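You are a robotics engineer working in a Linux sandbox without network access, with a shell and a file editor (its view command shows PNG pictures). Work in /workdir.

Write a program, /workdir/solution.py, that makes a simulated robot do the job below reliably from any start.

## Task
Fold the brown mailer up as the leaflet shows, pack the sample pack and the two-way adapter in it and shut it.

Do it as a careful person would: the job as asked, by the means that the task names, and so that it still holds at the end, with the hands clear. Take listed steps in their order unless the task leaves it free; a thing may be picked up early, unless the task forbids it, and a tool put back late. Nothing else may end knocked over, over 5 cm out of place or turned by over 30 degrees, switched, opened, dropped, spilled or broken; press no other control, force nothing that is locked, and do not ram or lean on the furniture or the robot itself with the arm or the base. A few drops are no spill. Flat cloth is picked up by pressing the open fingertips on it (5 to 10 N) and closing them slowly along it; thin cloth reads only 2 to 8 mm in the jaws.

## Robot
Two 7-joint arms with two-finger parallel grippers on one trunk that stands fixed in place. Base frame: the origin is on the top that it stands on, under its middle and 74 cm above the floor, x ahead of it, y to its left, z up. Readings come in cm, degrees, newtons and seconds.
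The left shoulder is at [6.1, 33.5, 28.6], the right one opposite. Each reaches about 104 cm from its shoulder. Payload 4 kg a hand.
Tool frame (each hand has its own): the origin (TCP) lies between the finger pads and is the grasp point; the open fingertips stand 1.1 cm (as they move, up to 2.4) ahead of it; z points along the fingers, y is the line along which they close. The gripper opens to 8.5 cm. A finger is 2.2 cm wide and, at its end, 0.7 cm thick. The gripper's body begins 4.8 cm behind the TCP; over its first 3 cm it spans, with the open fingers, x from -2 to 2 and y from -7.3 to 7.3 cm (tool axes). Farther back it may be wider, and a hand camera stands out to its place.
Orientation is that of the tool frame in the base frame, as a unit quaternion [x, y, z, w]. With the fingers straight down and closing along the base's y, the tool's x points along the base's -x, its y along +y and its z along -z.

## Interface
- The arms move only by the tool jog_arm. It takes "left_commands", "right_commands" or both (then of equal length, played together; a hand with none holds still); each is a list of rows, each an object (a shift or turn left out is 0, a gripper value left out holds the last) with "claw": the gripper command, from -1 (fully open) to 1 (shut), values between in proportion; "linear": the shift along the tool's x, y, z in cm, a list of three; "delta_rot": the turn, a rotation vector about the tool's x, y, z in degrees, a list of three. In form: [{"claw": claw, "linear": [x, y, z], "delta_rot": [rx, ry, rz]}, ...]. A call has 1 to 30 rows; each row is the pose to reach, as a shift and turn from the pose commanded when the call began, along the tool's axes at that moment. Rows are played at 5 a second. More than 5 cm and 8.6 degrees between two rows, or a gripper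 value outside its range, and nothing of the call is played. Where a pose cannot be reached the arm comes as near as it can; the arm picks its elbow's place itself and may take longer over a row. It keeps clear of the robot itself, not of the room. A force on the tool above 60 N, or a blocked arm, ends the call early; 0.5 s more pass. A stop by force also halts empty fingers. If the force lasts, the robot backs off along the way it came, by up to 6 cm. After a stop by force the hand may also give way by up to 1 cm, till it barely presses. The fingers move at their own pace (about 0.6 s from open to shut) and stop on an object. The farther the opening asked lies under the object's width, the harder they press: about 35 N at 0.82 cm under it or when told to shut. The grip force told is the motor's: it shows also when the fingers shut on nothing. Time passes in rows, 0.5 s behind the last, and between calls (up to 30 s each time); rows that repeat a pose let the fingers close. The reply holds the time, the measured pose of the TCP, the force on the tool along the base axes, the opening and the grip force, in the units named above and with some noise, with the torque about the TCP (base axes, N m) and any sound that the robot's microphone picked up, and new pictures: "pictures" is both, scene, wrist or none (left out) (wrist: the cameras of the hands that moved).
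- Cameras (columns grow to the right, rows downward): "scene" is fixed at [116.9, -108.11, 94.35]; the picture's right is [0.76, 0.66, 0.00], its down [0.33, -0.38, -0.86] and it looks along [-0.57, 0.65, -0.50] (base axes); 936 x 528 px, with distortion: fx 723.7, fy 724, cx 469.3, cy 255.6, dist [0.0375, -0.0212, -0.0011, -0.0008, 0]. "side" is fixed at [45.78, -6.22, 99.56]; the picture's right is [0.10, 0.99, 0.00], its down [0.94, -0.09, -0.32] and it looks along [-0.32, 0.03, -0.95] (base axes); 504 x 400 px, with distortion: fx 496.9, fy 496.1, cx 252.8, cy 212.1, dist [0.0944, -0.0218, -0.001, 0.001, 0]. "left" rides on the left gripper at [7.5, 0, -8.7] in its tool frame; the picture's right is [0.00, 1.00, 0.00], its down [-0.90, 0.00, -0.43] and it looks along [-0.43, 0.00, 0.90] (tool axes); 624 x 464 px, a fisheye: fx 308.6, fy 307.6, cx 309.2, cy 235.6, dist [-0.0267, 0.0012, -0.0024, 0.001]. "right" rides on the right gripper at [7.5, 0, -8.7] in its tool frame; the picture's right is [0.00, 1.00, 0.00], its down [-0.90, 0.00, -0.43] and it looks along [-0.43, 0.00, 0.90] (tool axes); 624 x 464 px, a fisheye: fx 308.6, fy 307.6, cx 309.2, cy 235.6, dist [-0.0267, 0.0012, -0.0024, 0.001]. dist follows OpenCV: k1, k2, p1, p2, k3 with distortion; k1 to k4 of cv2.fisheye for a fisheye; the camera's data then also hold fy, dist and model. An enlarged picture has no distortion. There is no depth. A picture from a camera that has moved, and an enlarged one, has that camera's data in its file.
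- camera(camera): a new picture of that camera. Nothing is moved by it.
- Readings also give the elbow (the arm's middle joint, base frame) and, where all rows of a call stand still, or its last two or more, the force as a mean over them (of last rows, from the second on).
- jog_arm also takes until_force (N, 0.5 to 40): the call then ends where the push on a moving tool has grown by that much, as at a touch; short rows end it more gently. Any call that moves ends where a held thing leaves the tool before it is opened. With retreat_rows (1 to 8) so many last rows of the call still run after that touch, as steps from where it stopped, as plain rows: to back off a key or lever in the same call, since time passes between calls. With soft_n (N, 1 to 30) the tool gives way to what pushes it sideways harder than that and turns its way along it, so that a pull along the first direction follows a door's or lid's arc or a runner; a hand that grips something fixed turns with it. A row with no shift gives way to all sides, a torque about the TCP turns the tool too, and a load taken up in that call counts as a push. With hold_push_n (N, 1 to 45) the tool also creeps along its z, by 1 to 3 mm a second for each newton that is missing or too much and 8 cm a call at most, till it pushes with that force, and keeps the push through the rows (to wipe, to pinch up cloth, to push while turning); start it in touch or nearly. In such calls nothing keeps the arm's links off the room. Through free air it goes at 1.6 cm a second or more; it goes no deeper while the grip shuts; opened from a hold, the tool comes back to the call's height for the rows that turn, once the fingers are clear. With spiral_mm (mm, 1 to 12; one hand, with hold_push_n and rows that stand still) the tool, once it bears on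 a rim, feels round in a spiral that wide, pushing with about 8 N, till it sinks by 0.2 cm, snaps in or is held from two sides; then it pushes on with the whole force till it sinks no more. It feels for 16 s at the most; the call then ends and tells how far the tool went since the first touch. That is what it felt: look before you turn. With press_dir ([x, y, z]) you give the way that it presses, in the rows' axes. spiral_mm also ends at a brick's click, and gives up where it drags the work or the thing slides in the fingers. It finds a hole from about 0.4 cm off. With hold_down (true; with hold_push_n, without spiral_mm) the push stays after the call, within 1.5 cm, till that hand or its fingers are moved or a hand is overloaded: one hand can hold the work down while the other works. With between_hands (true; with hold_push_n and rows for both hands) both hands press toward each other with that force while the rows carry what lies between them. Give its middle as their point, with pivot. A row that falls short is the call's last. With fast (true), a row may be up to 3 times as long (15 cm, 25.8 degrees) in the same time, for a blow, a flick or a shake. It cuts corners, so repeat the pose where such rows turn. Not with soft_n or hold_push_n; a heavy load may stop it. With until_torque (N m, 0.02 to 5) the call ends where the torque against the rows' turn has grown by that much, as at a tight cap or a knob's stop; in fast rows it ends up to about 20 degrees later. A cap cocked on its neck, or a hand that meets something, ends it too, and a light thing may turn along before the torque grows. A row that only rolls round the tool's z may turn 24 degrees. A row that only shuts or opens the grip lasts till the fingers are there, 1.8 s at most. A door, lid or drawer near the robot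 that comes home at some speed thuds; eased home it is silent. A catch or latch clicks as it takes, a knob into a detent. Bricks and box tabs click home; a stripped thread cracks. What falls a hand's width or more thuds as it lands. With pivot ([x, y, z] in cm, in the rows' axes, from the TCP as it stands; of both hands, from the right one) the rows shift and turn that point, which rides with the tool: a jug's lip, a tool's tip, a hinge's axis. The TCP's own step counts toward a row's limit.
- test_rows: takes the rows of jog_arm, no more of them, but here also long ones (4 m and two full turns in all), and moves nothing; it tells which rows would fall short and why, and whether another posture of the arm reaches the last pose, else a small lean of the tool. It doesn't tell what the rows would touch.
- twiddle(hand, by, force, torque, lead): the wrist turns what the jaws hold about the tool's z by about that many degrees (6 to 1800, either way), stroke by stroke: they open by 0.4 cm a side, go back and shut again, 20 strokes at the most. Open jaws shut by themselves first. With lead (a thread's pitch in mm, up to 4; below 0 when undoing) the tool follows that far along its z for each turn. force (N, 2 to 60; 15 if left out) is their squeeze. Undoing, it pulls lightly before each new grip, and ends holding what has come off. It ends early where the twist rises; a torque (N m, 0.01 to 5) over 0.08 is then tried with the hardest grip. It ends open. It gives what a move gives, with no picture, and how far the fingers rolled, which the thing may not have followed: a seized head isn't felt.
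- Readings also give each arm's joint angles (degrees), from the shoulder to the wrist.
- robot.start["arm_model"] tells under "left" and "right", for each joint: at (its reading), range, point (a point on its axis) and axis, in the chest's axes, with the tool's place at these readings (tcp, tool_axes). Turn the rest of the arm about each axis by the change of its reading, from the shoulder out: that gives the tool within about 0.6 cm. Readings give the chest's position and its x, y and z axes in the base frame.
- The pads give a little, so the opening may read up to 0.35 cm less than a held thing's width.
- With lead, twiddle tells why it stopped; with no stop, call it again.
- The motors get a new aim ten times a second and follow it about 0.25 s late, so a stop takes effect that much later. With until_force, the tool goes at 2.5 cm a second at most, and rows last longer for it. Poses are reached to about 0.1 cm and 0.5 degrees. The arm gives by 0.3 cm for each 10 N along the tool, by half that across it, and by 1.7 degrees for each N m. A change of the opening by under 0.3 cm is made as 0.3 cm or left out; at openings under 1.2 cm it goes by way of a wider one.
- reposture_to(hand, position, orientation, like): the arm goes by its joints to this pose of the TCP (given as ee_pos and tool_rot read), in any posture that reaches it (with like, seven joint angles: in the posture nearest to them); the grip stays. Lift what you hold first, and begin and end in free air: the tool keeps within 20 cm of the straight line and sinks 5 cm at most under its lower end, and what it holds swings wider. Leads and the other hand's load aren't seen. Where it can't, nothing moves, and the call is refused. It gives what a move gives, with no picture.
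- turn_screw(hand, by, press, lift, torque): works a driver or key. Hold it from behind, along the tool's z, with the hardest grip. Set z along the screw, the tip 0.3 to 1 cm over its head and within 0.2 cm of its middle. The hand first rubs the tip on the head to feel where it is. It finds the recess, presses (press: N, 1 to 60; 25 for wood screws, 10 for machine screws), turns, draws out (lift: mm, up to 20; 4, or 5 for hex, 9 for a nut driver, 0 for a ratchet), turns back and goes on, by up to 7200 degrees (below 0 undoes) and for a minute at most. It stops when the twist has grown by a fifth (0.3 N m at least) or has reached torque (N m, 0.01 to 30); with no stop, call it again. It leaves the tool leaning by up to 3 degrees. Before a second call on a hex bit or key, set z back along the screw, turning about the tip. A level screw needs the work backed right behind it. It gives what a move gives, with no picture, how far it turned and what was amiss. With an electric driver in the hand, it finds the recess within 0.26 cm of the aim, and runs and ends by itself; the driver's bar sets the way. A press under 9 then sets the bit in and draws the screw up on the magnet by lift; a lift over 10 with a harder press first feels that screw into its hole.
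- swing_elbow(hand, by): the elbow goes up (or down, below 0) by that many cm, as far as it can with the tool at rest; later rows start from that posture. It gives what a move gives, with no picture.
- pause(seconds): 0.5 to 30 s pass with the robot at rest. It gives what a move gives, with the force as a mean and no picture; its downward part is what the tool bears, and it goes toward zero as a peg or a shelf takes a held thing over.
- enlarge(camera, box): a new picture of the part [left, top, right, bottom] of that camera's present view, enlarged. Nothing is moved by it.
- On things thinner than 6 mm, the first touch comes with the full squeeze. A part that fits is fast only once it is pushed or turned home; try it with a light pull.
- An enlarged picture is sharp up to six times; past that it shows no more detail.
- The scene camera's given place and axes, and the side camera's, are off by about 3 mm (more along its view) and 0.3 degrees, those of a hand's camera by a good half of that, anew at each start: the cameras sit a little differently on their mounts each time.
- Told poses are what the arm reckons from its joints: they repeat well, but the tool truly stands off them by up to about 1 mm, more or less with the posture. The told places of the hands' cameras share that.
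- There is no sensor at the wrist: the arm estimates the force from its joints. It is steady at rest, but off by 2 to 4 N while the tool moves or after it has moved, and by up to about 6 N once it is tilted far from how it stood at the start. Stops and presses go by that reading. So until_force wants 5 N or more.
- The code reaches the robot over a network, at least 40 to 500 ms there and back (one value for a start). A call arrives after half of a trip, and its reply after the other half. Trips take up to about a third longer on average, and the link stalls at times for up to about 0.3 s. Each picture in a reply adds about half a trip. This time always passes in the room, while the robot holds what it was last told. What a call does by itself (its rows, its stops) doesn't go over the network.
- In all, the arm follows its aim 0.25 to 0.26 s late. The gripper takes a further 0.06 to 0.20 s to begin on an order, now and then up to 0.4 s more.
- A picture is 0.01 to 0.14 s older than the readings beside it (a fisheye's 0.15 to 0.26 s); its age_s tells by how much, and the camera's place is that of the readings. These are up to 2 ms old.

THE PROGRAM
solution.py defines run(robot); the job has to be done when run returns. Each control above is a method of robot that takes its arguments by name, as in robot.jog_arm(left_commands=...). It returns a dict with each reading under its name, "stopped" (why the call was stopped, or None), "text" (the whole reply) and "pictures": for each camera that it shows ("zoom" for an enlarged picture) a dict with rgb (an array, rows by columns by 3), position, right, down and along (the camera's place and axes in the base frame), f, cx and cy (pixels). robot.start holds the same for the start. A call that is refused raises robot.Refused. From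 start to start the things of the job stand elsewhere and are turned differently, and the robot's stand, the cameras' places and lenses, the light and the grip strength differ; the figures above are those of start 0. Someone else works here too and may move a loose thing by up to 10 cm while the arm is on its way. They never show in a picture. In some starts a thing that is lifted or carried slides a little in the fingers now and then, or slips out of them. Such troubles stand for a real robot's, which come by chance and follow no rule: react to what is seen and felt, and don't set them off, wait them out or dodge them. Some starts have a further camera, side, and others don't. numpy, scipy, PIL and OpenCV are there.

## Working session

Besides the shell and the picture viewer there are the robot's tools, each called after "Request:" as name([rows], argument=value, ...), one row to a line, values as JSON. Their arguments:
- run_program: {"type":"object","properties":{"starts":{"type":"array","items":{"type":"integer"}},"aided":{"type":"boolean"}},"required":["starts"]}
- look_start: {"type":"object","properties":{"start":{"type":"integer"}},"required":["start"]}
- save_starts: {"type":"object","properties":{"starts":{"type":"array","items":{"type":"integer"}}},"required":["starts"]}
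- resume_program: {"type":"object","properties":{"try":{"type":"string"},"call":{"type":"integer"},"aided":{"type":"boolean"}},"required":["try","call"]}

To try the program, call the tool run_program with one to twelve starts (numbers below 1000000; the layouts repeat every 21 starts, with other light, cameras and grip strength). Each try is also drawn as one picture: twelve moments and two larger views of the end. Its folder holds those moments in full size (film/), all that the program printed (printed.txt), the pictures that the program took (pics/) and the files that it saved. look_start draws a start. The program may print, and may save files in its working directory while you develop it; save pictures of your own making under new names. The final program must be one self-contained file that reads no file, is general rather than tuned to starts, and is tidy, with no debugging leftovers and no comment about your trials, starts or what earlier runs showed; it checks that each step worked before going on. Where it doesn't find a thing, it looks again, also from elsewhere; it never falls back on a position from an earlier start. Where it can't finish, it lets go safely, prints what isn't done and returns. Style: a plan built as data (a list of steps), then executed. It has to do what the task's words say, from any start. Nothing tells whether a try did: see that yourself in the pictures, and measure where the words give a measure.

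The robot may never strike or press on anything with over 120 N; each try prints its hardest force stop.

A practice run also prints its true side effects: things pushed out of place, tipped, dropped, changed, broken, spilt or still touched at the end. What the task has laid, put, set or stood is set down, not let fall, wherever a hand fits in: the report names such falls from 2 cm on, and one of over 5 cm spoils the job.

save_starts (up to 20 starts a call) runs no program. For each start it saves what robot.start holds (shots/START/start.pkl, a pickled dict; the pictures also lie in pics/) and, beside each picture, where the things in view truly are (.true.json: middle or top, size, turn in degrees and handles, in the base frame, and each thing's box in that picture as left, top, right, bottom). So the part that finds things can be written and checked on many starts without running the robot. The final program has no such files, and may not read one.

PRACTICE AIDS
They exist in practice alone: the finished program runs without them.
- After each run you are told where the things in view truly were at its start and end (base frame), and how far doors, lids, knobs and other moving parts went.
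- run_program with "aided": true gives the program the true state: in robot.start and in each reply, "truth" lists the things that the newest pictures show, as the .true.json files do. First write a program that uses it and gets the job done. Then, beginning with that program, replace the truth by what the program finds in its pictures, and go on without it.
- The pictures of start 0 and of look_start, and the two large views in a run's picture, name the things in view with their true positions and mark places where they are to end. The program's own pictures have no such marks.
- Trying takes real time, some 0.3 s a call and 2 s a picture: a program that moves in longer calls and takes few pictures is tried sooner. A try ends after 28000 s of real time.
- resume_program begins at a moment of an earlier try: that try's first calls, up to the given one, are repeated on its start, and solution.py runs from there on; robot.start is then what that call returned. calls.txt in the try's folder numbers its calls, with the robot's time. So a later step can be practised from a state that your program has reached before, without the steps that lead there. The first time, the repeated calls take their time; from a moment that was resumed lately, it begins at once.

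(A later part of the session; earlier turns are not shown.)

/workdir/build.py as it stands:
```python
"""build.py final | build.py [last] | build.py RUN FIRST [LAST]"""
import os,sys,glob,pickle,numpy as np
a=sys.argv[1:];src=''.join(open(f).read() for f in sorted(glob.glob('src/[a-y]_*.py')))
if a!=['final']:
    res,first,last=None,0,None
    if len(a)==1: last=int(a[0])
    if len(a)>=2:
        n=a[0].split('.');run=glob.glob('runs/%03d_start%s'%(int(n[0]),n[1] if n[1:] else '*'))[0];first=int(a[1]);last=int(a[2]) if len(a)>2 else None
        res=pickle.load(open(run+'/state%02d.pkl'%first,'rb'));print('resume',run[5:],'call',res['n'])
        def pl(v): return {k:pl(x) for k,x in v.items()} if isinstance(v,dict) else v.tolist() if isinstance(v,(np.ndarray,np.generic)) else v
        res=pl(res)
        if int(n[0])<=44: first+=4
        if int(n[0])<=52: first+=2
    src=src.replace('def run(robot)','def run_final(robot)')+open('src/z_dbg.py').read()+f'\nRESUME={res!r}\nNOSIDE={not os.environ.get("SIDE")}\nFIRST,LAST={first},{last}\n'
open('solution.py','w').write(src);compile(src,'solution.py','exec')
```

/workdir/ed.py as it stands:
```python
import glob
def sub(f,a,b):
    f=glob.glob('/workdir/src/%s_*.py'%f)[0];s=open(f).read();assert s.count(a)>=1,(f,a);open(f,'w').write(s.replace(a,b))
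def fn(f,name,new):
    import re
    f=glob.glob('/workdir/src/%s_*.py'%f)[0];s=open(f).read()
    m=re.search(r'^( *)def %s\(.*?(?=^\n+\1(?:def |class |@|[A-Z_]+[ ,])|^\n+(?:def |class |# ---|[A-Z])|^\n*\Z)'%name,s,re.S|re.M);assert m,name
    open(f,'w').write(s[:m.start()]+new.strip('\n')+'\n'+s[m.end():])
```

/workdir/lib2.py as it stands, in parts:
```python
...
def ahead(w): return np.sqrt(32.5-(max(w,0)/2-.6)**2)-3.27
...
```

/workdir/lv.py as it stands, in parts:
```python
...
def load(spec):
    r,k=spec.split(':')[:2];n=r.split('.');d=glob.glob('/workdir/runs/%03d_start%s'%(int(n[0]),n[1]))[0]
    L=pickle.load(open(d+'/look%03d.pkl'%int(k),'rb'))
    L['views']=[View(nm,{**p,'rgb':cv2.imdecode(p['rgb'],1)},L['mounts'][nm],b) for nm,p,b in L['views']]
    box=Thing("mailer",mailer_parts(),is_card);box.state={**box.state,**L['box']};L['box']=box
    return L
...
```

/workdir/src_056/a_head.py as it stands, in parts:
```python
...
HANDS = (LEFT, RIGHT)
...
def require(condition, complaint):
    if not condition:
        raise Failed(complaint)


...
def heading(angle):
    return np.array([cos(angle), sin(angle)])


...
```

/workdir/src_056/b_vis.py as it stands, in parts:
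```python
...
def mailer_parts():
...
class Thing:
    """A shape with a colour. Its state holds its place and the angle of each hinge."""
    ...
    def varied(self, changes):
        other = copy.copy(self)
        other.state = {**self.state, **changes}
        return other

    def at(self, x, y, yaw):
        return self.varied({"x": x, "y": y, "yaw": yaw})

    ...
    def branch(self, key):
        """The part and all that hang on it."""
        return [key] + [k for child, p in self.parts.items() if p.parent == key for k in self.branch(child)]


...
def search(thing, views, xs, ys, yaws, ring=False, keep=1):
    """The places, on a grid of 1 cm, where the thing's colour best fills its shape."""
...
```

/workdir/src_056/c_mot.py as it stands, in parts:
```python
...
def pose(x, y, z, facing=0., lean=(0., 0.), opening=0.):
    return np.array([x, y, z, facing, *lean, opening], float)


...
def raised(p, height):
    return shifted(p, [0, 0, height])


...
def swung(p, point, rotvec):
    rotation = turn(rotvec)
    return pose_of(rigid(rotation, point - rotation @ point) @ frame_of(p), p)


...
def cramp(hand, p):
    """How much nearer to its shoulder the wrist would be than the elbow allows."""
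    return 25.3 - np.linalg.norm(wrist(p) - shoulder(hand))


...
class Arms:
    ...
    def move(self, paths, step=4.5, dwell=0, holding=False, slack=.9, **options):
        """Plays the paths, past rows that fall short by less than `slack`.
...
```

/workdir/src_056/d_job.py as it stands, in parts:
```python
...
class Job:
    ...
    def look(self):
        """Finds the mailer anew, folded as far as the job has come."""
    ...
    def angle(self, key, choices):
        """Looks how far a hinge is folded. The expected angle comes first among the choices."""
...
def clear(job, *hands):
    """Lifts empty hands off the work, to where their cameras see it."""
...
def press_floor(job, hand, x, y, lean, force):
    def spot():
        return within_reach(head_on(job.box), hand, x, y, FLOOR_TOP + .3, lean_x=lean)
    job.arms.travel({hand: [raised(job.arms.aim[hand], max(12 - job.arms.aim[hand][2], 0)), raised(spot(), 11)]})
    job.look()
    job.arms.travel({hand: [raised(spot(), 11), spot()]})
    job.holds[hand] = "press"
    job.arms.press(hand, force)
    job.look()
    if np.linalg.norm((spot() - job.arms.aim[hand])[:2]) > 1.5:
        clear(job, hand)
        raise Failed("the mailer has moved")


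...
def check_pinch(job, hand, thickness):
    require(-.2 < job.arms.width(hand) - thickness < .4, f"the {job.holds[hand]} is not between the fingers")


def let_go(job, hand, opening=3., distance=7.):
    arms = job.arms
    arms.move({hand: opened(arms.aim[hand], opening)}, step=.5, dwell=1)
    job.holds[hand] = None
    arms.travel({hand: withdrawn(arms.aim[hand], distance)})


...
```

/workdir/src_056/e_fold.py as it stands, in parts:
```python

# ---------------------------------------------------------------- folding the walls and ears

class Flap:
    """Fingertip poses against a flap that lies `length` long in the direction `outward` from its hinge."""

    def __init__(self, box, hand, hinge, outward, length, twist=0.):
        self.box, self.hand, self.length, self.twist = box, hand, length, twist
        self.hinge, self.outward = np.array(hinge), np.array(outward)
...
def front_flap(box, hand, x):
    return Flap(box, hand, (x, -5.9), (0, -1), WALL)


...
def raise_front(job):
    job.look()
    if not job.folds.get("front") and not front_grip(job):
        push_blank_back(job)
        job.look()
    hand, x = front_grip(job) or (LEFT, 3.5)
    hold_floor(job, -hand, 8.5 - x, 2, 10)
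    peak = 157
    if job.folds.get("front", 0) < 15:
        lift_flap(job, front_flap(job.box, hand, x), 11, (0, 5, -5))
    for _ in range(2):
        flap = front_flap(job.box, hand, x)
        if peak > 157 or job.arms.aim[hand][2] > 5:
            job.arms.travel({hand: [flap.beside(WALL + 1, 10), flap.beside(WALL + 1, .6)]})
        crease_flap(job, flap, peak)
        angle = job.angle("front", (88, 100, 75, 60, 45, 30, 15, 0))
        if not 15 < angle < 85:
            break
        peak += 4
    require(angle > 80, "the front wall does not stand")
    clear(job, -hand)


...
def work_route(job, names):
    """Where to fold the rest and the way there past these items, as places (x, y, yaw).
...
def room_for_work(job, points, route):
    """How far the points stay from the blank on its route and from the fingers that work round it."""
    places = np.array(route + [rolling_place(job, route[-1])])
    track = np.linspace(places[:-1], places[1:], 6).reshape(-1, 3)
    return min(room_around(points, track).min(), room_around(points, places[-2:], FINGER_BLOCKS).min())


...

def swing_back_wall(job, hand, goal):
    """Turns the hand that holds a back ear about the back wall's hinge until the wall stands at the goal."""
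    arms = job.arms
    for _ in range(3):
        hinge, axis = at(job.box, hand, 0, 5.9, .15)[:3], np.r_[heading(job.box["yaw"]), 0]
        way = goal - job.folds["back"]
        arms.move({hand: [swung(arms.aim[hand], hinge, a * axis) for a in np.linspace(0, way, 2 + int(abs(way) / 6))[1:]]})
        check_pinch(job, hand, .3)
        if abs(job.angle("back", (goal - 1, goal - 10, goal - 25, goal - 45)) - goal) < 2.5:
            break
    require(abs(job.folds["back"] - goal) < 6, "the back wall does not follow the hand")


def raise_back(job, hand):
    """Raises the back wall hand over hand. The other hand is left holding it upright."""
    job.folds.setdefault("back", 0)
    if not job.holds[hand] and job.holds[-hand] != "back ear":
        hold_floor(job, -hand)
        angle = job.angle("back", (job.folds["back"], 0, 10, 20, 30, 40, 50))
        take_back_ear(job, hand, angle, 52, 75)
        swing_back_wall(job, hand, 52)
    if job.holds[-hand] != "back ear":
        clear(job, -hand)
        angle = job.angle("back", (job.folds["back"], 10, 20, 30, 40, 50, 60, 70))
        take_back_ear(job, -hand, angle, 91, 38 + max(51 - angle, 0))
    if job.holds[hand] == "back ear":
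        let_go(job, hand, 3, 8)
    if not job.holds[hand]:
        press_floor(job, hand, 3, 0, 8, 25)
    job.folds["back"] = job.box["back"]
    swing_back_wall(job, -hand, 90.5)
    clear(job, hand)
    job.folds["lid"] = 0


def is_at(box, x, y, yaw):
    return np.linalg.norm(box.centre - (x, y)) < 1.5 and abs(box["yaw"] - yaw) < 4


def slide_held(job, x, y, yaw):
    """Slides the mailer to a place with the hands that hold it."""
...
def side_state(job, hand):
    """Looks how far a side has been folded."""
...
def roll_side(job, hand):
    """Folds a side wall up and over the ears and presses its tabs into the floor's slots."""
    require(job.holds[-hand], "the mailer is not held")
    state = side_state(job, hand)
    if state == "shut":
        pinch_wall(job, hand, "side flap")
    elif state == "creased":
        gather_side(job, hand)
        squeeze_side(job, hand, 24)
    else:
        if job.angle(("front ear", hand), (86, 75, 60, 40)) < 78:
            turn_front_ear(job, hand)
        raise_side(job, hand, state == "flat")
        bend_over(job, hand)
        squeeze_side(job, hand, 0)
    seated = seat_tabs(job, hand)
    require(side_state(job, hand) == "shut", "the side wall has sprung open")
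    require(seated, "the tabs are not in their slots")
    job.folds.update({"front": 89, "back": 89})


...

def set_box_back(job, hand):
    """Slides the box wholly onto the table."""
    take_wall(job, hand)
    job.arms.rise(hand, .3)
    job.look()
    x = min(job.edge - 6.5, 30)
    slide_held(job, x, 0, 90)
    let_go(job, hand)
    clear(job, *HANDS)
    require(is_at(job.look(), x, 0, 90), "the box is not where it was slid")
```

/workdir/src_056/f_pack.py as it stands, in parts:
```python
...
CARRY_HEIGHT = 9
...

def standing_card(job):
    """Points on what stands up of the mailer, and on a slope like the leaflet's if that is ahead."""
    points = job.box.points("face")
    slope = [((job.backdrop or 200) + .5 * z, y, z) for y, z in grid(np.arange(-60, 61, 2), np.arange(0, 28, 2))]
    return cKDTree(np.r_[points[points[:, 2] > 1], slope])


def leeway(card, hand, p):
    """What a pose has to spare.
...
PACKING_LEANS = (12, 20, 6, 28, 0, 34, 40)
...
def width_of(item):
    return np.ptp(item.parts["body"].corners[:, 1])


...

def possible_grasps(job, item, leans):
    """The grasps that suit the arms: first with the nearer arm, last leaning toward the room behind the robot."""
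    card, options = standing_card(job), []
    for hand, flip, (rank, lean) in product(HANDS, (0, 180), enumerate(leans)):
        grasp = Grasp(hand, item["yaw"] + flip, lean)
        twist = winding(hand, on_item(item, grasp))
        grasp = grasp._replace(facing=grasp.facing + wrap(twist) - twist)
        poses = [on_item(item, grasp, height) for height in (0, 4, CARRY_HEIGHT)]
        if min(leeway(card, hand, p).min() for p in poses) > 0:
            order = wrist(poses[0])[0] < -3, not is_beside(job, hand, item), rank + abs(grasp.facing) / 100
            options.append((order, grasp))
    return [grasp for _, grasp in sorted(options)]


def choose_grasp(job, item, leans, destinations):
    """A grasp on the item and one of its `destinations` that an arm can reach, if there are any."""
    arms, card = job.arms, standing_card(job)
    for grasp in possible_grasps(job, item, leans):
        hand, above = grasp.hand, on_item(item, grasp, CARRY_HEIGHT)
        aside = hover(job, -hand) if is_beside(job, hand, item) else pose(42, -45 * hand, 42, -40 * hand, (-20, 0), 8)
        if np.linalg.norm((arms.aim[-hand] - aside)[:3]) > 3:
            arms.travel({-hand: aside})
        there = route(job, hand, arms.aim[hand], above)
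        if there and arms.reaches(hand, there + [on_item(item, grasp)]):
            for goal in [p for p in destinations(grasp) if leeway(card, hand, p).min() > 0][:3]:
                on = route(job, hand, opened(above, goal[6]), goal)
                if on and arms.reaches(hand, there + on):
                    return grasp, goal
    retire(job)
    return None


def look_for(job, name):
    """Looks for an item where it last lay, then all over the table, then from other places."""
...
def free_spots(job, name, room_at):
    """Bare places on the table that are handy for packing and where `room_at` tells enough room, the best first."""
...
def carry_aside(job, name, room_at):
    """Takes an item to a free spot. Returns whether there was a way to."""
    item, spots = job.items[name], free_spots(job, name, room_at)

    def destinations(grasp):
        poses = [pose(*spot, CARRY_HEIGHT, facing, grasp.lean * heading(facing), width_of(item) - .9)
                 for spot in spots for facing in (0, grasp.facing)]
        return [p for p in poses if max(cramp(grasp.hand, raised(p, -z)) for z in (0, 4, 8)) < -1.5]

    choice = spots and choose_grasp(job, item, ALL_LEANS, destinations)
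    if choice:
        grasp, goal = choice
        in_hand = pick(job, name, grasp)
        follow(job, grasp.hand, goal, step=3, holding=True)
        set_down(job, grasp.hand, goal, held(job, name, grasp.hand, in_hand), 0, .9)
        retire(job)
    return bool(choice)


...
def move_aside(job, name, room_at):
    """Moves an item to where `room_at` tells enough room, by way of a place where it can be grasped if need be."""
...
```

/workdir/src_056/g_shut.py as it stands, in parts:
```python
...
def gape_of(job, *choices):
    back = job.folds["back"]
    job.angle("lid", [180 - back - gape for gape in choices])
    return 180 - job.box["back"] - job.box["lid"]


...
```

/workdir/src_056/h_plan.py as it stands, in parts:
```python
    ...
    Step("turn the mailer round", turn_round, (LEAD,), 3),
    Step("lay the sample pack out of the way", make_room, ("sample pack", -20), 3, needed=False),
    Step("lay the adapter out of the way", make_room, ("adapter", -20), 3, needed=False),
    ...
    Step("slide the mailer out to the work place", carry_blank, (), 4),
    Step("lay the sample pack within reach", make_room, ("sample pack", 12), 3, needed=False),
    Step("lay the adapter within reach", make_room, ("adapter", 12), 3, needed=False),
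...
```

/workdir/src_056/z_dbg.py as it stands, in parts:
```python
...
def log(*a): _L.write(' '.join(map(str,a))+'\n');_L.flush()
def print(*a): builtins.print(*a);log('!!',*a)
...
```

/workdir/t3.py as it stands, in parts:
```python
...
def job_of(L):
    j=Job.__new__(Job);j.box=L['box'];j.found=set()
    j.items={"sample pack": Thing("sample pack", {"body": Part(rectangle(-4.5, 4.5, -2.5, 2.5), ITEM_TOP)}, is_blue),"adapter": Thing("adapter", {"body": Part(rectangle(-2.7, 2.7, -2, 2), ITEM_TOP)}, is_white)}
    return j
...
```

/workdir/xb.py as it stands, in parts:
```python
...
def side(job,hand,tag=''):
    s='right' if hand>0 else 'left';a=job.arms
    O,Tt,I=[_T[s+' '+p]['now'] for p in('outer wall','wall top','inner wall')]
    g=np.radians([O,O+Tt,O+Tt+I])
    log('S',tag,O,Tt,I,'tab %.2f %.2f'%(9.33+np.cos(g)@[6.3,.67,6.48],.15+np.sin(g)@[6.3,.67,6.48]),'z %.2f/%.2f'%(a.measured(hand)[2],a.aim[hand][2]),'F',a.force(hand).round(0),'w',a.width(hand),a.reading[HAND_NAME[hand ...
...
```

```bash
cd /workdir && cat > t16.py <<'EOF'
import glob,pickle,re,sys
for d in sorted(sum([glob.glob('runs/%s*'%r) for r in sys.argv[1:]],[])):
    txt=open(d+'/log.txt').read()
    for m in re.finditer(r'== \d+ roll the (first|second).*?(?=\n==|\Z)',txt,re.S):
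        b=m[0];k=re.search(r'\nL (\d+)',b)
        if not k: continue
        L=pickle.load(open(d+'/look%03d.pkl'%int(k[1]),'rb'));T=L['truth']
        first=b.split('!!')[0];side=re.search(r'bend_over.*?T([LR])=',first)
        if not side: continue
        s=side[1];nm={'L':'right','R':'left'}[s]
        ts=[(l.split()[3][:4],x) for l in first.split('\n') for x in re.findall(r'T%s=(\d+)'%s,l) if 'raise_side' not in l]
        print(d[5:8],d[14:],m[1][0],s,'fw',T['front wall']['now'],'bw',T['back wall']['now'],'fe',T[nm+' front ear']['now'],'be',T[nm+' back ear']['now'],'T',' '.join(f"{a[0:2]}{x}" for a,x in ts),'FAIL' if '!!' in b else '')
EOF
python3 t16.py 049 053 056
```

```text
049 127 f R fw 88.2 bw 88.9 fe 85.2 be 84.7 T be70 be75 sq96 sq92 sq98 sq85 sq74 sq69 se76 se80 se83 pr95 
049 127 s L fw 88.1 bw 89.9 fe 87.2 be 84.6 T be70 be74 sq95 sq98 sq85 sq74 sq70 sq68 sq70 se75 se81 se84 pr95 
049 130 f R fw 86.4 bw 89.8 fe 83.8 be 83.1 T be69 be74 sq94 sq96 sq86 sq75 sq70 sq72 se80 pr95 
049 130 s L fw 88.1 bw 90.6 fe 86.9 be 84.6 T be70 be74 sq94 sq98 sq90 sq78 sq69 sq71 se80 pr95 
049 139 f R fw 86.3 bw 90.0 fe 84.2 be 84.0 T be70 be74 sq95 sq98 sq81 sq70 sq66 sq63 sq62 sq63 se76 se82 se84 pr95 
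049 139 s L fw 88.1 bw 90.7 fe 83.3 be 83.5 T be70 be74 sq95 sq98 sq86 sq74 sq68 sq70 se81 pr95 
049 141 f L fw 84.4 bw 89.4 fe 84.4 be 84.7 T be70 be73 sq93 sq84 sq74 sq68 sq71 sq73 se81 pr93 
049 141 s R fw 90.1 bw 89.7 fe 74.2 be 84.6 T be68 be73 sq94 sq92 sq98 sq93 sq82 sq74 sq71 sq69 se81 pr95 
049 144 f L fw 87.7 bw 90.2 fe 84.8 be 84.1 T be68 be71 sq94 sq98 sq88 sq76 sq69 sq71 se81 pr95 
049 144 s R fw 88.1 bw 90.8 fe 87.0 be 83.9 T be70 be74 sq96 sq98 sq83 sq73 sq69 sq72 se81 pr95 
053 117 f L fw 86.1 bw 90.3 fe 84.9 be 84.0 T be69 sq93 sq98 sq83 sq76 sq69 sq71 se80 pr95 
053 117 s R fw 88.1 bw 90.4 fe 89.8 be 84.4 T be68 be72 sq95 sq99 sq82 sq74 sq71 sq73 se82 pr95 
053 126 f R fw 85.4 bw 89.7 fe 85.2 be 84.1 T be68 be73 sq91 sq97 sq99 sq85 sq73 sq68 sq70 se80 se81 pr95 
053 126 s L fw 88.1 bw 90.6 fe 86.6 be 84.0 T be68 be73 sq95 sq92 sq98 sq81 sq70 sq68 sq70 se80 se82 pr95 
053 131 f R fw 86.9 bw 88.8 fe 88.2 be 83.7 T be71 be76 sq96 sq98 sq79 sq69 sq67 sq64 sq66 se80 se84 pr95 
053 131 s L fw 88.1 bw 90.6 fe 84.6 be 84.5 T be68 be72 sq93 sq99 sq81 sq70 sq66 sq63 sq61 sq63 se81 se84 pr95 
053 133 f R fw 87.2 bw 89.3 fe 87.5 be 84.1 T be69 be73 sq93 sq85 sq98 sq88 sq75 sq70 sq73 se81 pr95 
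053 133 s L fw 88.1 bw 90.6 fe 84.2 be 84.2 T be68 be72 sq93 sq98 sq90 sq77 sq70 se72 se82 se84 pr95 
053 134 f R fw 87.9 bw 88.2 fe 84.2 be 84.1 T be68 be73 sq95 sq91 sq98 sq82 sq70 sq68 sq72 se82 se83 pr95 
053 134 s L fw 88.1 bw 88.7 fe 92.5 be 84.5 T be71 be75 sq96 sq98 sq81 sq71 sq69 sq67 se69 se80 pr95 
053 153 f R fw 87.1 bw 90.2 fe 83.7 be 83.7 T be69 be73 sq95 sq96 sq84 sq72 sq69 sq72 se79 se80 pr95 
053 153 s L fw 88.1 bw 90.7 fe 87.4 be 84.0 T be68 be72 sq94 sq92 sq98 sq88 sq77 sq69 sq71 sq73 se82 pr95 
056 212 f R fw 87.8 bw 89.9 fe 85.1 be 84.5 T be70 be73 sq95 sq98 sq82 sq70 sq69 sq71 se81 se83 se84 pr95 
056 212 s L fw 88.2 bw 90.6 fe 90.5 be 85.8 T be69 be74 sq93 sq98 sq88 sq75 se78 se80 se82 se94 
056 214 f R fw 86.7 bw 88.7 fe 87.3 be 83.5 T be69 be73 sq95 sq98 sq88 sq74 sq70 se76 se80 se83 pr95 
056 214 s L fw 88.0 bw 89.6 fe 84.7 be 84.0 T be70 be74 sq95 sq98 sq86 sq75 sq73 se80 se82 pr95 
056 219 f R fw 87.7 bw 89.4 fe 88.3 be 84.9 T be69 be73 sq94 sq90 sq98 sq83 sq74 sq71 sq68 sq70 se76 se82 se84 se89 pr95 
056 219 s L fw 88.1 bw 90.4 fe 83.6 be 84.8 T be69 be74 sq95 sq98 sq85 sq73 sq74 sq73 se75 se82 se89 se94 
056 220 f R fw 86.8 bw 89.9 fe 84.3 be 84.1 T be69 be73 sq94 sq91 sq98 sq89 sq79 sq70 se81 pr95 
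056 220 s L fw 88.1 bw 90.5 fe 84.4 be 84.0 T be69 be74 sq96 sq98 sq83 sq72 sq70 se81 pr95 
056 221 f R fw 87.1 bw 88.3 fe 86.7 be 84.4 T be69 be74 sq94 sq88 sq94 sq98 sq80 sq70 sq75 se81 se83 pr95 
056 221 s L fw 88.0 bw 88.9 fe 84.5 be 84.9 T be68 be71 sq94 sq98 sq90 sq79 sq69 sq72 se81 se83 pr95 
056 224 f R fw 87.0 bw 91.0 fe 83.7 be 84.8 T be65 be68 sq72 sq74 sq78 sq74 sq69 sq67 sq64 se66 se68 se66 se44 pr39 FAIL
056 226 f R fw 88.0 bw 89.5 fe 85.5 be 84.4 T be68 be73 sq95 sq90 sq98 sq86 sq72 sq70 sq73 se80 se82 pr95 
056 226 s L fw 88.2 bw 90.2 fe 85.1 be 84.0 T be70 be75 sq95 sq92 sq98 sq84 sq71 sq73 sq71 se80 se82 pr95 
056 227 f R fw 85.1 bw 91.2 fe 84.7 be 84.7 T be66 sq70 sq68 sq66 sq64 sq62 se63 se60 se41 se42 pr37 FAIL
```

```bash
cd /workdir && grep -h '^A bw \(8\|9\)' runs/049*/log.txt runs/053*/log.txt runs/056*/log.txt | awk '{printf "%s/%s ",$3,$5}'; echo; grep -h '^A fw \(8\|9\)' runs/056*/log.txt | awk '{printf "%s/%s ",$3,$5}'; echo; python3 sm.py 56.219 s 3 4 | cut -c1-160; python3 sm.py 56.219 s 7 8 | cut -c1-160; python3 sm.py 56.219 s 20 21 | cut -c1-190 | head -90
```

```text
89.1/88.8 86.9/86.4 90.1/89.8 89.9/89.8 83.8/83.7 89.5/89.5 86.7/86.6 90.3/90.2 87.9/88.0 90.3/90.4 89.9/89.8 89.8/89.3 89.6/89.5 88.6/88.1 87.5/87.1 90.8/90.4 90.4/90.0 89.0/88.6 90.0/89.4 87.6/87.1 90.8/89.9 88.4/88.1 86.2/86.6 90.9/90.9 89.9/89.4 91.3/91.1 
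88.4/87.4 80.2/80.1 88.3/88.0 87.3/86.3 82.1/81.7 87.2/86.9 88.6/87.3 81.1/80.7 88.0/87.9 87.2/86.3 87.3/86.9 86.6/86.6 82.7/81.5 88.2/87.3 86.4/86.6 86.8/87.2 92.0/91.5 81.3/81.2 88.1/88.0 87.1/84.7 85.6/85.3 
== 3 lay the sample pack out of the way [[16, 9, -20], [25, 6, -5]] #20 t39
L 4 #23 is_amiss<make_room s0.87 err 0.08,0.00,-0.3 
I 5 sample pack 17.8,-30.6,97 s0.86 true ([17.8, -30.6, 1.0], 97.0)
== 4 lay the adapter out of the way [[16, 9, -20], [25, 6, -5]] #26 t39
L 6 #29 is_amiss<make_room s0.88 err 0.08,0.00,-0.3 
I 7 adapter 20.1,26.4,118 s0.78 true ([20.4, 25.7, 1.0], -62.0)
== 7 lay the sample pack within reach [[14, 15, -14], [25, 14, -1]] #79 t123
L 15 #82 is_amiss<make_room s0.78 err 0.08,0.04,-0.2 fw+6
I 16 sample pack 17.8,-30.6,97 s0.84 true ([17.8, -30.6, 1.0], 97.0)
== 8 lay the adapter within reach [[14, 15, -14], [25, 14, -1]] #85 t123
L 17 #88 is_amiss<make_room s0.77 err 0.08,0.04,-0.2 fw+6
I 18 adapter 20.1,26.4,118 s0.72 true ([20.4, 25.7, 1.0], -62.0)
== 20 pack the sample pack [[40, 9, 12], [33, 9, 4]] #329 t531
L 49 #332 pack s0.81 err 0.06,0.01,0.2
I 50 sample pack 17.8,-30.6,97 s0.85 true ([17.8, -30.6, 1.0], 97.0)
. test left (row 26: the arm would meet the robot's body; short by 1.5 cm and 8.0 degrees;
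. test left (row 25: the arm would meet the robot's body; short by 1.4 cm and 7.0 degrees;
G sample pack None 11s
G sample pack (-1, -83, -50, [28.0, -34.0, 9.0, -83.0]) 1s
I 51 sample pack 17.8,-30.6,97 s0.76 true ([17.8, -30.6, 1.0], 97.0)
. #346 t556 pick<carry_aside RF(-4,-3,2)w7.4 
I 52 sample pack 17.8,-30.6,97 s0.76 true ([17.8, -30.6, 1.0], 97.0)
. #350 t562 pick<carry_aside s@[17.7,-30.2,1.2] 97/0
. #351 t563 pick<carry_aside s@[17.7,-30.3,3.2] 97/0
. #352 t565 follow<carry_aside RF(-5,-3,0)w5.0 s@[28.0,-33.7,9.0] 97/0
. #356 t568 set_down<carry_aside RF(-5,-3,1)w5.0 
* #357 t572 set_down<carry_aside lid=39 tk=6 b@[29.3,-0.1,2.7] 90/26 s@[27.9,-33.7,3.7] 97/0 the right forearm leant on something, up to 18 N
* #358 t574 set_down<carry_aside lid=72 WL=-12 WR=-13 b@[27.6,-0.1,4.7] 90/51 s@[28.0,-33.7,1.2] 97/0 the right forearm leant on something, up to 6 N
. #359 t576 set_down<carry_aside s@[27.9,-33.7,1.0] 97/0
* #360 t578 set_down<carry_aside lid=38 tk=1 WL=-1 WR=-1 b@[29.4,1.3,0.2] 91/0 the right forearm leant on something, up to 4 N
!! Trouble with 'pack the sample pack': the sample pack could not be packed from where it lay.
L 53 #367 pack s0.81 err 0.07,0.06,0.1 lid-38
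I 54 sample pack 28.0,-33.9,-83 s0.85 true ([27.9, -33.7, 1.0], 97.0)
G sample pack (-1, -83, 20, [29.0, -2.0, 10.0, 1.0]) 2s
I 55 sample pack 28.0,-33.7,-83 s0.89 true ([27.9, -33.7, 1.0], 97.0)
. #376 t597 pick<pack s@[32.1,-28.4,1.0] 96/0
I 56 sample pack 32.2,-28.4,95 s0.85 true ([32.2, -28.4, 1.0], 96.0)
!! Trouble with 'pack the sample pack': the sample pack has moved.
L 57 #383 pack s0.78 err 0.06,0.06,0.1 lid-38
I 58 sample pack 32.2,-28.4,96 s0.88 true ([32.2, -28.4, 1.0], 96.0)
G sample pack (-1, -84, 12, [29.0, -2.0, 10.0, 1.0]) 2s
I 59 sample pack 32.2,-28.4,96 s0.88 true ([32.2, -28.4, 1.0], 96.0)
I 60 sample pack 32.1,-28.4,96 s0.85 true ([32.2, -28.4, 1.0], 96.0)
. #396 t620 pick<pack s@[32.1,-28.3,1.2] 96/0
. #397 t621 pick<pack s@[32.1,-28.4,3.2] 96/0
. #398 t626 follow<pack lid=33 b@[26.4,6.9,0.2] 83/0 s@[29.1,-1.7,10.5] -179/0
L 61 #401 pack s0.77 err -0.01,0.06,-0.2 bw+12 lid-27
. #405 t633 set_down<pack b@[25.7,6.8,0.8] 80/7 s@[25.9,4.1,10.5] 174/9
* #406 t635 set_down<pack fw=90 lid=43 b@[25.6,6.8,1.3] 80/11 s@[26.1,4.2,9.8] 174/8 stopped in row 4 (right hand): the force on the tool changed by as much as was asked; the commanded pose 
!! Trouble with 'pack the sample pack': something is in the way.
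* #407 t637 put_down<back_off  stopped in row 3 (right hand): the force on the tool changed by as much as was asked; the commanded pose now lies on the row's line, as far along as the tool g
. #408 t638 let_go<put_down lid=49 b@[25.5,6.8,1.8] 80/16 s@[25.3,3.2,3.0] 167/16
. #409 t640 let_go<put_down lid=26 tk=-0 b@[25.8,6.8,0.2] 80/0 s@[25.9,3.1,1.3] 167/0
. #410 t644 retire<back_off lid=38 b@[26.3,6.2,0.2] 76/0 s@[26.1,2.6,1.3] 163/0
L 62 #414 pack s0.79 err 0.03,0.06,-0.0 lid-38
I 63 sample pack None true ([26.1, 2.6, 1.3], 163.0)
I 64 sample pack None true ([26.1, 2.6, 1.3], 163.0)
I 65 sample pack None true ([26.1, 2.6, 1.3], 163.0)
I 66 sample pack None true ([26.1, 2.6, 1.3], 163.0)
I 67 sample pack None true ([26.1, 2.6, 1.3], 163.0)
I 68 sample pack None true ([26.1, 2.6, 1.3], 163.0)
I 69 sample pack None true ([26.1, 2.6, 1.3], 163.0)
I 70 sample pack None true ([26.1, 2.6, 1.3], 163.0)
I 71 sample pack None true ([26.1, 2.6, 1.3], 163.0)
I 72 sample pack None true ([26.1, 2.6, 1.3], 163.0)
I 73 sample pack None true ([26.1, 2.6, 1.3], 163.0)
I 74 sample pack None true ([26.1, 2.6, 1.3], 163.0)
!! Trouble with 'pack the sample pack': the sample pack is not in sight.
L 75 #448 pack s0.82 err 0.04,0.04,-0.0 bw+7 lid-34
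I 76 sample pack None true ([26.1, 2.6, 1.3], 163.0)
I 77 sample pack None true ([26.1, 2.6, 1.3], 163.0)
I 78 sample pack 26.5,2.4,160 s0.42 true ([26.1, 2.6, 1.3], 163.0)
== 21 pack the adapter [[48, 3, 30], [68, 12, 32]] #457 t725
L 79 #460 pack s0.84 err 0.02,0.05,0.0 bw+7 lid-34
I 80 adapter 20.1,26.4,118 s0.77 true ([20.4, 25.7, 1.0], -62.0)
. test righ (row 16: the arm would meet the other arm; short by 4.8 cm and 0.0 degrees;
G adapter None 10s
G adapter (-1, 118, 0, [28.0, 34.0, 9.0, 0.0]) 5s
I 81 adapter 20.1,26.4,118 s0.58 true ([20.4, 25.7, 1.0], -62.0)
I 82 adapter 20.0,26.4,118 s0.58 true ([20.4, 25.7, 1.0], -62.0)
. #480 t762 pick<carry_aside t@[20.4,25.7,1.3] -62/0
. #481 t764 pick<carry_aside t@[20.4,25.7,3.3] -62/0
. #482 t768 follow<carry_aside t@[27.1,34.0,9.9] -179/1
. #487 t775 set_down<carry_aside t@[27.2,34.1,3.8] -180/0
. #488 t778 set_down<carry_aside t@[27.3,34.1,1.3] -180/0
. #489 t779 set_down<carry_aside t@[27.3,34.1,1.0] 180/0
!! Trouble with 'pack the adapter': the adapter could not be packed from where it lay.
L 83 #497 pack s0.84 err 0.02,0.05,-0.0 bw+7 lid-34
I 84 adapter 28.3,34.1,-0 s0.81 true ([27.3, 34.1, 1.0], 180.0)
. test righ (row 21: the arm would meet the other arm; short by 3.0 cm and 0.0 degrees;
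G adapter None 14s
G adapter (1, 0, 12, [28.0, 34.0, 9.0, 0.0]) 1s
I 85 adapter 28.2,34.1,-1 s0.78 true ([27.3, 34.1, 1.0], 180.0)
I 86 adapter 28.1,34.1,-0 s0.78 true ([27.3, 34.1, 1.0], 180.0)
. #525 t827 pick<carry_aside t@[27.3,34.2,3.0] 180/0
. #526 t829 follow<carry_aside t@[27.2,34.1,9.5] -180/1
. #530 t832 set_down<carry_aside t@[27.2,33.9,9.4] -180/0
. #531 t835 set_down<carry_aside t@[27.2,34.0,5.1] -180/0
. #532 t837 set_down<carry_aside t@[27.2,34.0,2.6] -180/0
. #533 t839 set_down<carry_aside t@[27.2,34.0,1.0] 179/0
!! Trouble with 'pack the adapter': the adapter could not be packed from where it lay.
L 87 #541 pack s0.84 err 0.02,0.05,0.0 bw+7 lid-34
```

```bash
cd /workdir && cat > /tmp/p1.py <<'EOF'
from ed import *
fn('e','swing_back_wall','''
def swing_back_wall(job, hand, goal, tolerance):
    """Turns the hand that holds a back ear about the back wall's hinge until the wall stands at the goal."""
    arms = job.arms
    job.folds["back"] = job.box["back"]
    for _ in range(3):
        way = goal - job.folds["back"]
        if abs(way) < tolerance:
            break
        hinge, axis = at(job.box, hand, 0, 5.9, .15)[:3], np.r_[heading(job.box["yaw"]), 0]
        angles = np.linspace(0, way, 2 + int(abs(way) / 6))[1:]
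        arms.move({hand: [swung(arms.aim[hand], hinge, angle * axis) for angle in angles]})
        check_pinch(job, hand, .3)
        job.angle("back", (goal, goal - 10, goal - 25, goal - 45))
    require(abs(job.folds["back"] - goal) < 6, "the back wall does not follow the hand")
''')
sub('e','swing_back_wall(job, hand, 52)','swing_back_wall(job, hand, 52, 2.5)')
sub('e','''    job.folds["back"] = job.box["back"]
    swing_back_wall(job, -hand, 90.5)
''','''    swing_back_wall(job, -hand, NEARLY_UPRIGHT, 1.3)
''')
sub('e','''# ---------------------------------------------------------------- folding the walls and ears

''','''# ---------------------------------------------------------------- folding the walls and ears

# The side walls roll in only if the front and back walls lean neither inward nor far outward.
NEARLY_UPRIGHT = 88.5


''')
sub('e','''    state = side_state(job, hand)
    if state == "shut":''','''    state = side_state(job, hand)
    if state != "shut" and job.holds[-hand] == "back ear":
        swing_back_wall(job, -hand, NEARLY_UPRIGHT, 1.8)
    if state == "shut":''')
sub('e','''    peak = 157
    if job.folds.get("front", 0) < 15:''','''    if job.folds.get("front", 0) < 15:''')
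sub('e','''    for _ in range(2):
        flap = front_flap(job.box, hand, x)
        if peak > 157 or job.arms.aim[hand][2] > 5:''','''    for peak in (159, 163):
        flap = front_flap(job.box, hand, x)
        if job.arms.aim[hand][2] > 5:''')
sub('e','''        if not 15 < angle < 85:
            break
        peak += 4
''','''        if not 15 < angle < 85.5:
            break
''')
sub('e','''    x = min(job.edge - 6.5, 30)
    slide_held(job, x, 0, 90)
    let_go(job, hand)
    clear(job, *HANDS)
    require(is_at(job.look(), x, 0, 90), "the box is not where it was slid")''','''    slide_held(job, *packing_place(job))
    let_go(job, hand)
    clear(job, *HANDS)
    require(is_at(job.look(), *packing_place(job)), "the box is not where it was slid")''')
sub('e','''def set_box_back(job, hand):''','''def packing_place(job):
    return min(job.edge - 6.5, 30), 0, 90


def set_box_back(job, hand):''')
sub('f','''def standing_card(job):
    """Points on what stands up of the mailer, and on a slope like the leaflet's if that is ahead."""
    points = job.box.points("face")''','''def standing_card(job, box=None):
    """Points on what stands up of the mailer, and on a slope like the leaflet's if that is ahead."""
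    points = (box or job.box).points("face")''')
sub('f','''def possible_grasps(job, item, leans):''','''def possible_grasps(job, item, leans, box=None):''')
sub('f','''    card, options = standing_card(job), []''','''    card, options = standing_card(job, box), []''')
sub('f','''def choose_grasp(job, item, leans, destinations):''','''def is_handy(job, item):
    """Whether the nearer arm can take the item for packing once the box stands with its lid up."""
    walls = set(job.box.parts) - {"floor", *job.box.branch("lid")}
    box = job.box.varied(dict.fromkeys(walls, 90)).at(*packing_place(job))
    return item["x"] > 12 and any(g.hand * item["y"] > 0 for g in possible_grasps(job, item, PACKING_LEANS, box))


def choose_grasp(job, item, leans, destinations):''')
sub('f','''    item, spots = job.items[name], free_spots(job, name, room_at)

    def destinations(grasp):
        poses = [pose(*spot, CARRY_HEIGHT, facing, grasp.lean * heading(facing), width_of(item) - .9)
                 for spot in spots for facing in (0, grasp.facing)]
        return [p for p in poses if max(cramp(grasp.hand, raised(p, -z)) for z in (0, 4, 8)) < -1.5]
''','''    item, spots, card = job.items[name], free_spots(job, name, room_at), standing_card(job)

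    def is_roomy(hand, p):
        return cramp(hand, p) < -1.5 and leeway(card, hand, p)[0] > 1

    def destinations(grasp):
        poses = [pose(*spot, CARRY_HEIGHT, facing, grasp.lean * heading(facing), width_of(item) - .9)
                 for spot in spots for facing in (0, grasp.facing)]
        poses = [p for p in poses if all(is_roomy(grasp.hand, raised(p, -z)) for z in (0, 4, 8))]
        return sorted(poses, key=lambda p: not is_handy(job, item.at(*p[[0, 1, 3]])))
''')
fn('f','make_room','''
def make_room(job, name, for_packing):
    """Lays an item aside if it is in the way of the folding or, if that is asked, awkward to take for packing."""
    def is_amiss():
        job.look()
        item = look_for(job, name)
        return item and (for_packing and not is_handy(job, item)
                         or room_for_work(job, item.points("rim"), work_route(job, job.found)) < .8)

    if is_amiss():
        places = work_route(job, job.found - {name})
        move_aside(job, name, lambda spot: room_for_work(job, spot, places))
        require(not is_amiss(), f"the {name} is still in the way")
''')
sub('h',', -20), 3',', False), 3')
sub('h',', 12), 3',', True), 3')
sub('f','''    job.look()
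    item = look_for(job, name)
    require(item, f"the {name} is not in sight")
    if is_packed''','''    require(gape_of(job, 91, 75, 60, 45) > 62, "the lid has been knocked forward")
    item = look_for(job, name)
    require(item, f"the {name} is not in sight")
    if is_packed''')
EOF
PYTHONPATH=. python3 /tmp/p1.py; cat > t17.py <<'EOF'
from t3 import *
import json
for n in range(20):
    T={t['name']:t for t in json.load(open(glob.glob(f'shots/{n}/pics/*scene*.true.json')[0]))} if 0 else {}
    for f in glob.glob(f'shots/{n}/pics/*.true.json'):
        d=json.load(open(f));d=d if isinstance(d,list) else d['things']
        T.update({t['name']:t for t in d})
    box=Thing("mailer",mailer_parts(),is_card).at(34,0,90)
    j=job_of({'box':box});j.backdrop=42.5 if n==12 else None
    E=pickle.load(open('edges.pkl','rb'))[n];j.edge=28.5 if n==12 else float(np.ravel(E)[0]) if not isinstance(E,dict) else E
    out=[]
    for nm,tn in(('sample pack','sample pack'),('adapter','two-way adapter')):
        if tn not in T: continue
        t=T[tn];it=j.items[nm].at(*(np.array(t['centre'][:2])-.9*(nm=='adapter')*heading(t['yaw'])),t['yaw']).varied({'z':0})
        out.append(f"{nm[0]}({it['x']:.0f},{it['y']:.0f},{it['yaw']%180:.0f}){'ok' if is_handy(j,it) else 'AWK'}")
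    print(n,j.edge,*out)
EOF
python3 -c "
import pickle;print(pickle.load(open('edges.pkl','rb'))[0])"; python3 t17.py
```

```text
(np.float64(0.0), np.float64(38.0))
0 0.0 s(17,-34,30)ok a(23,26,13)ok
1 1.0 s(2,-20,94)AWK a(16,35,62)ok
2 0.0 s(26,-25,106)ok a(26,41,15)ok
3 0.0 s(24,-30,92)ok a(20,29,39)ok
4 0.0 s(4,-17,37)AWK a(27,45,96)ok
5 0.0 s(18,-33,74)ok a(24,39,58)ok
6 1.0 s(1,-21,159)AWK a(23,33,17)ok
7 0.0 s(23,-31,114)ok a(35,31,147)ok
8 0.0 s(26,-30,112)ok a(15,24,177)ok
9 0.0 s(18,-31,97)AWK a(20,26,118)ok
10 0.0 s(24,-37,7)ok a(22,39,6)ok
11 0.0 s(20,-40,122)ok a(23,38,111)ok
12 28.5 s(23,41,149)ok a(20,-29,157)ok
13 0.0 s(1,-22,141)AWK a(13,20,81)ok
14 0.0 s(28,-33,149)ok a(7,24,42)AWK
15 0.0 s(21,-40,133)ok a(0,23,88)AWK
16 1.0 s(18,-30,105)AWK a(25,30,19)ok
17 -1.0 s(27,-32,160)ok a(26,24,89)ok
18 0.0 s(9,-15,31)AWK a(-1,48,113)AWK
19 0.0 s(21,-23,25)ok a(31,31,101)ok
```

```bash
cd /workdir && sed -i 's/np.ravel(E)\[0\]/np.ravel(E)[1]/' t17.py && python3 t17.py | grep AWK | tr '\n' ';'; python3 build.py; rm -rf src_057; cp -r src src_057
```

```text
1 38.0 s(2,-20,94)AWK a(16,35,62)ok;4 42.5 s(4,-17,37)AWK a(27,45,96)ok;6 34.0 s(1,-21,159)AWK a(23,33,17)ok;9 38.0 s(18,-31,97)AWK a(20,26,118)AWK;13 37.5 s(1,-22,141)AWK a(13,20,81)ok;14 38.0 s(28,-33,149)ok a(7,24,42)AWK;15 32.5 s(21,-40,133)ok a(0,23,88)AWK;16 38.0 s(18,-30,105)AWK a(25,30,19)ok;17 38.0 s(27,-32,160)ok a(26,24,89)AWK;18 28.5 s(9,-15,31)AWK a(-1,48,113)AWK;
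```

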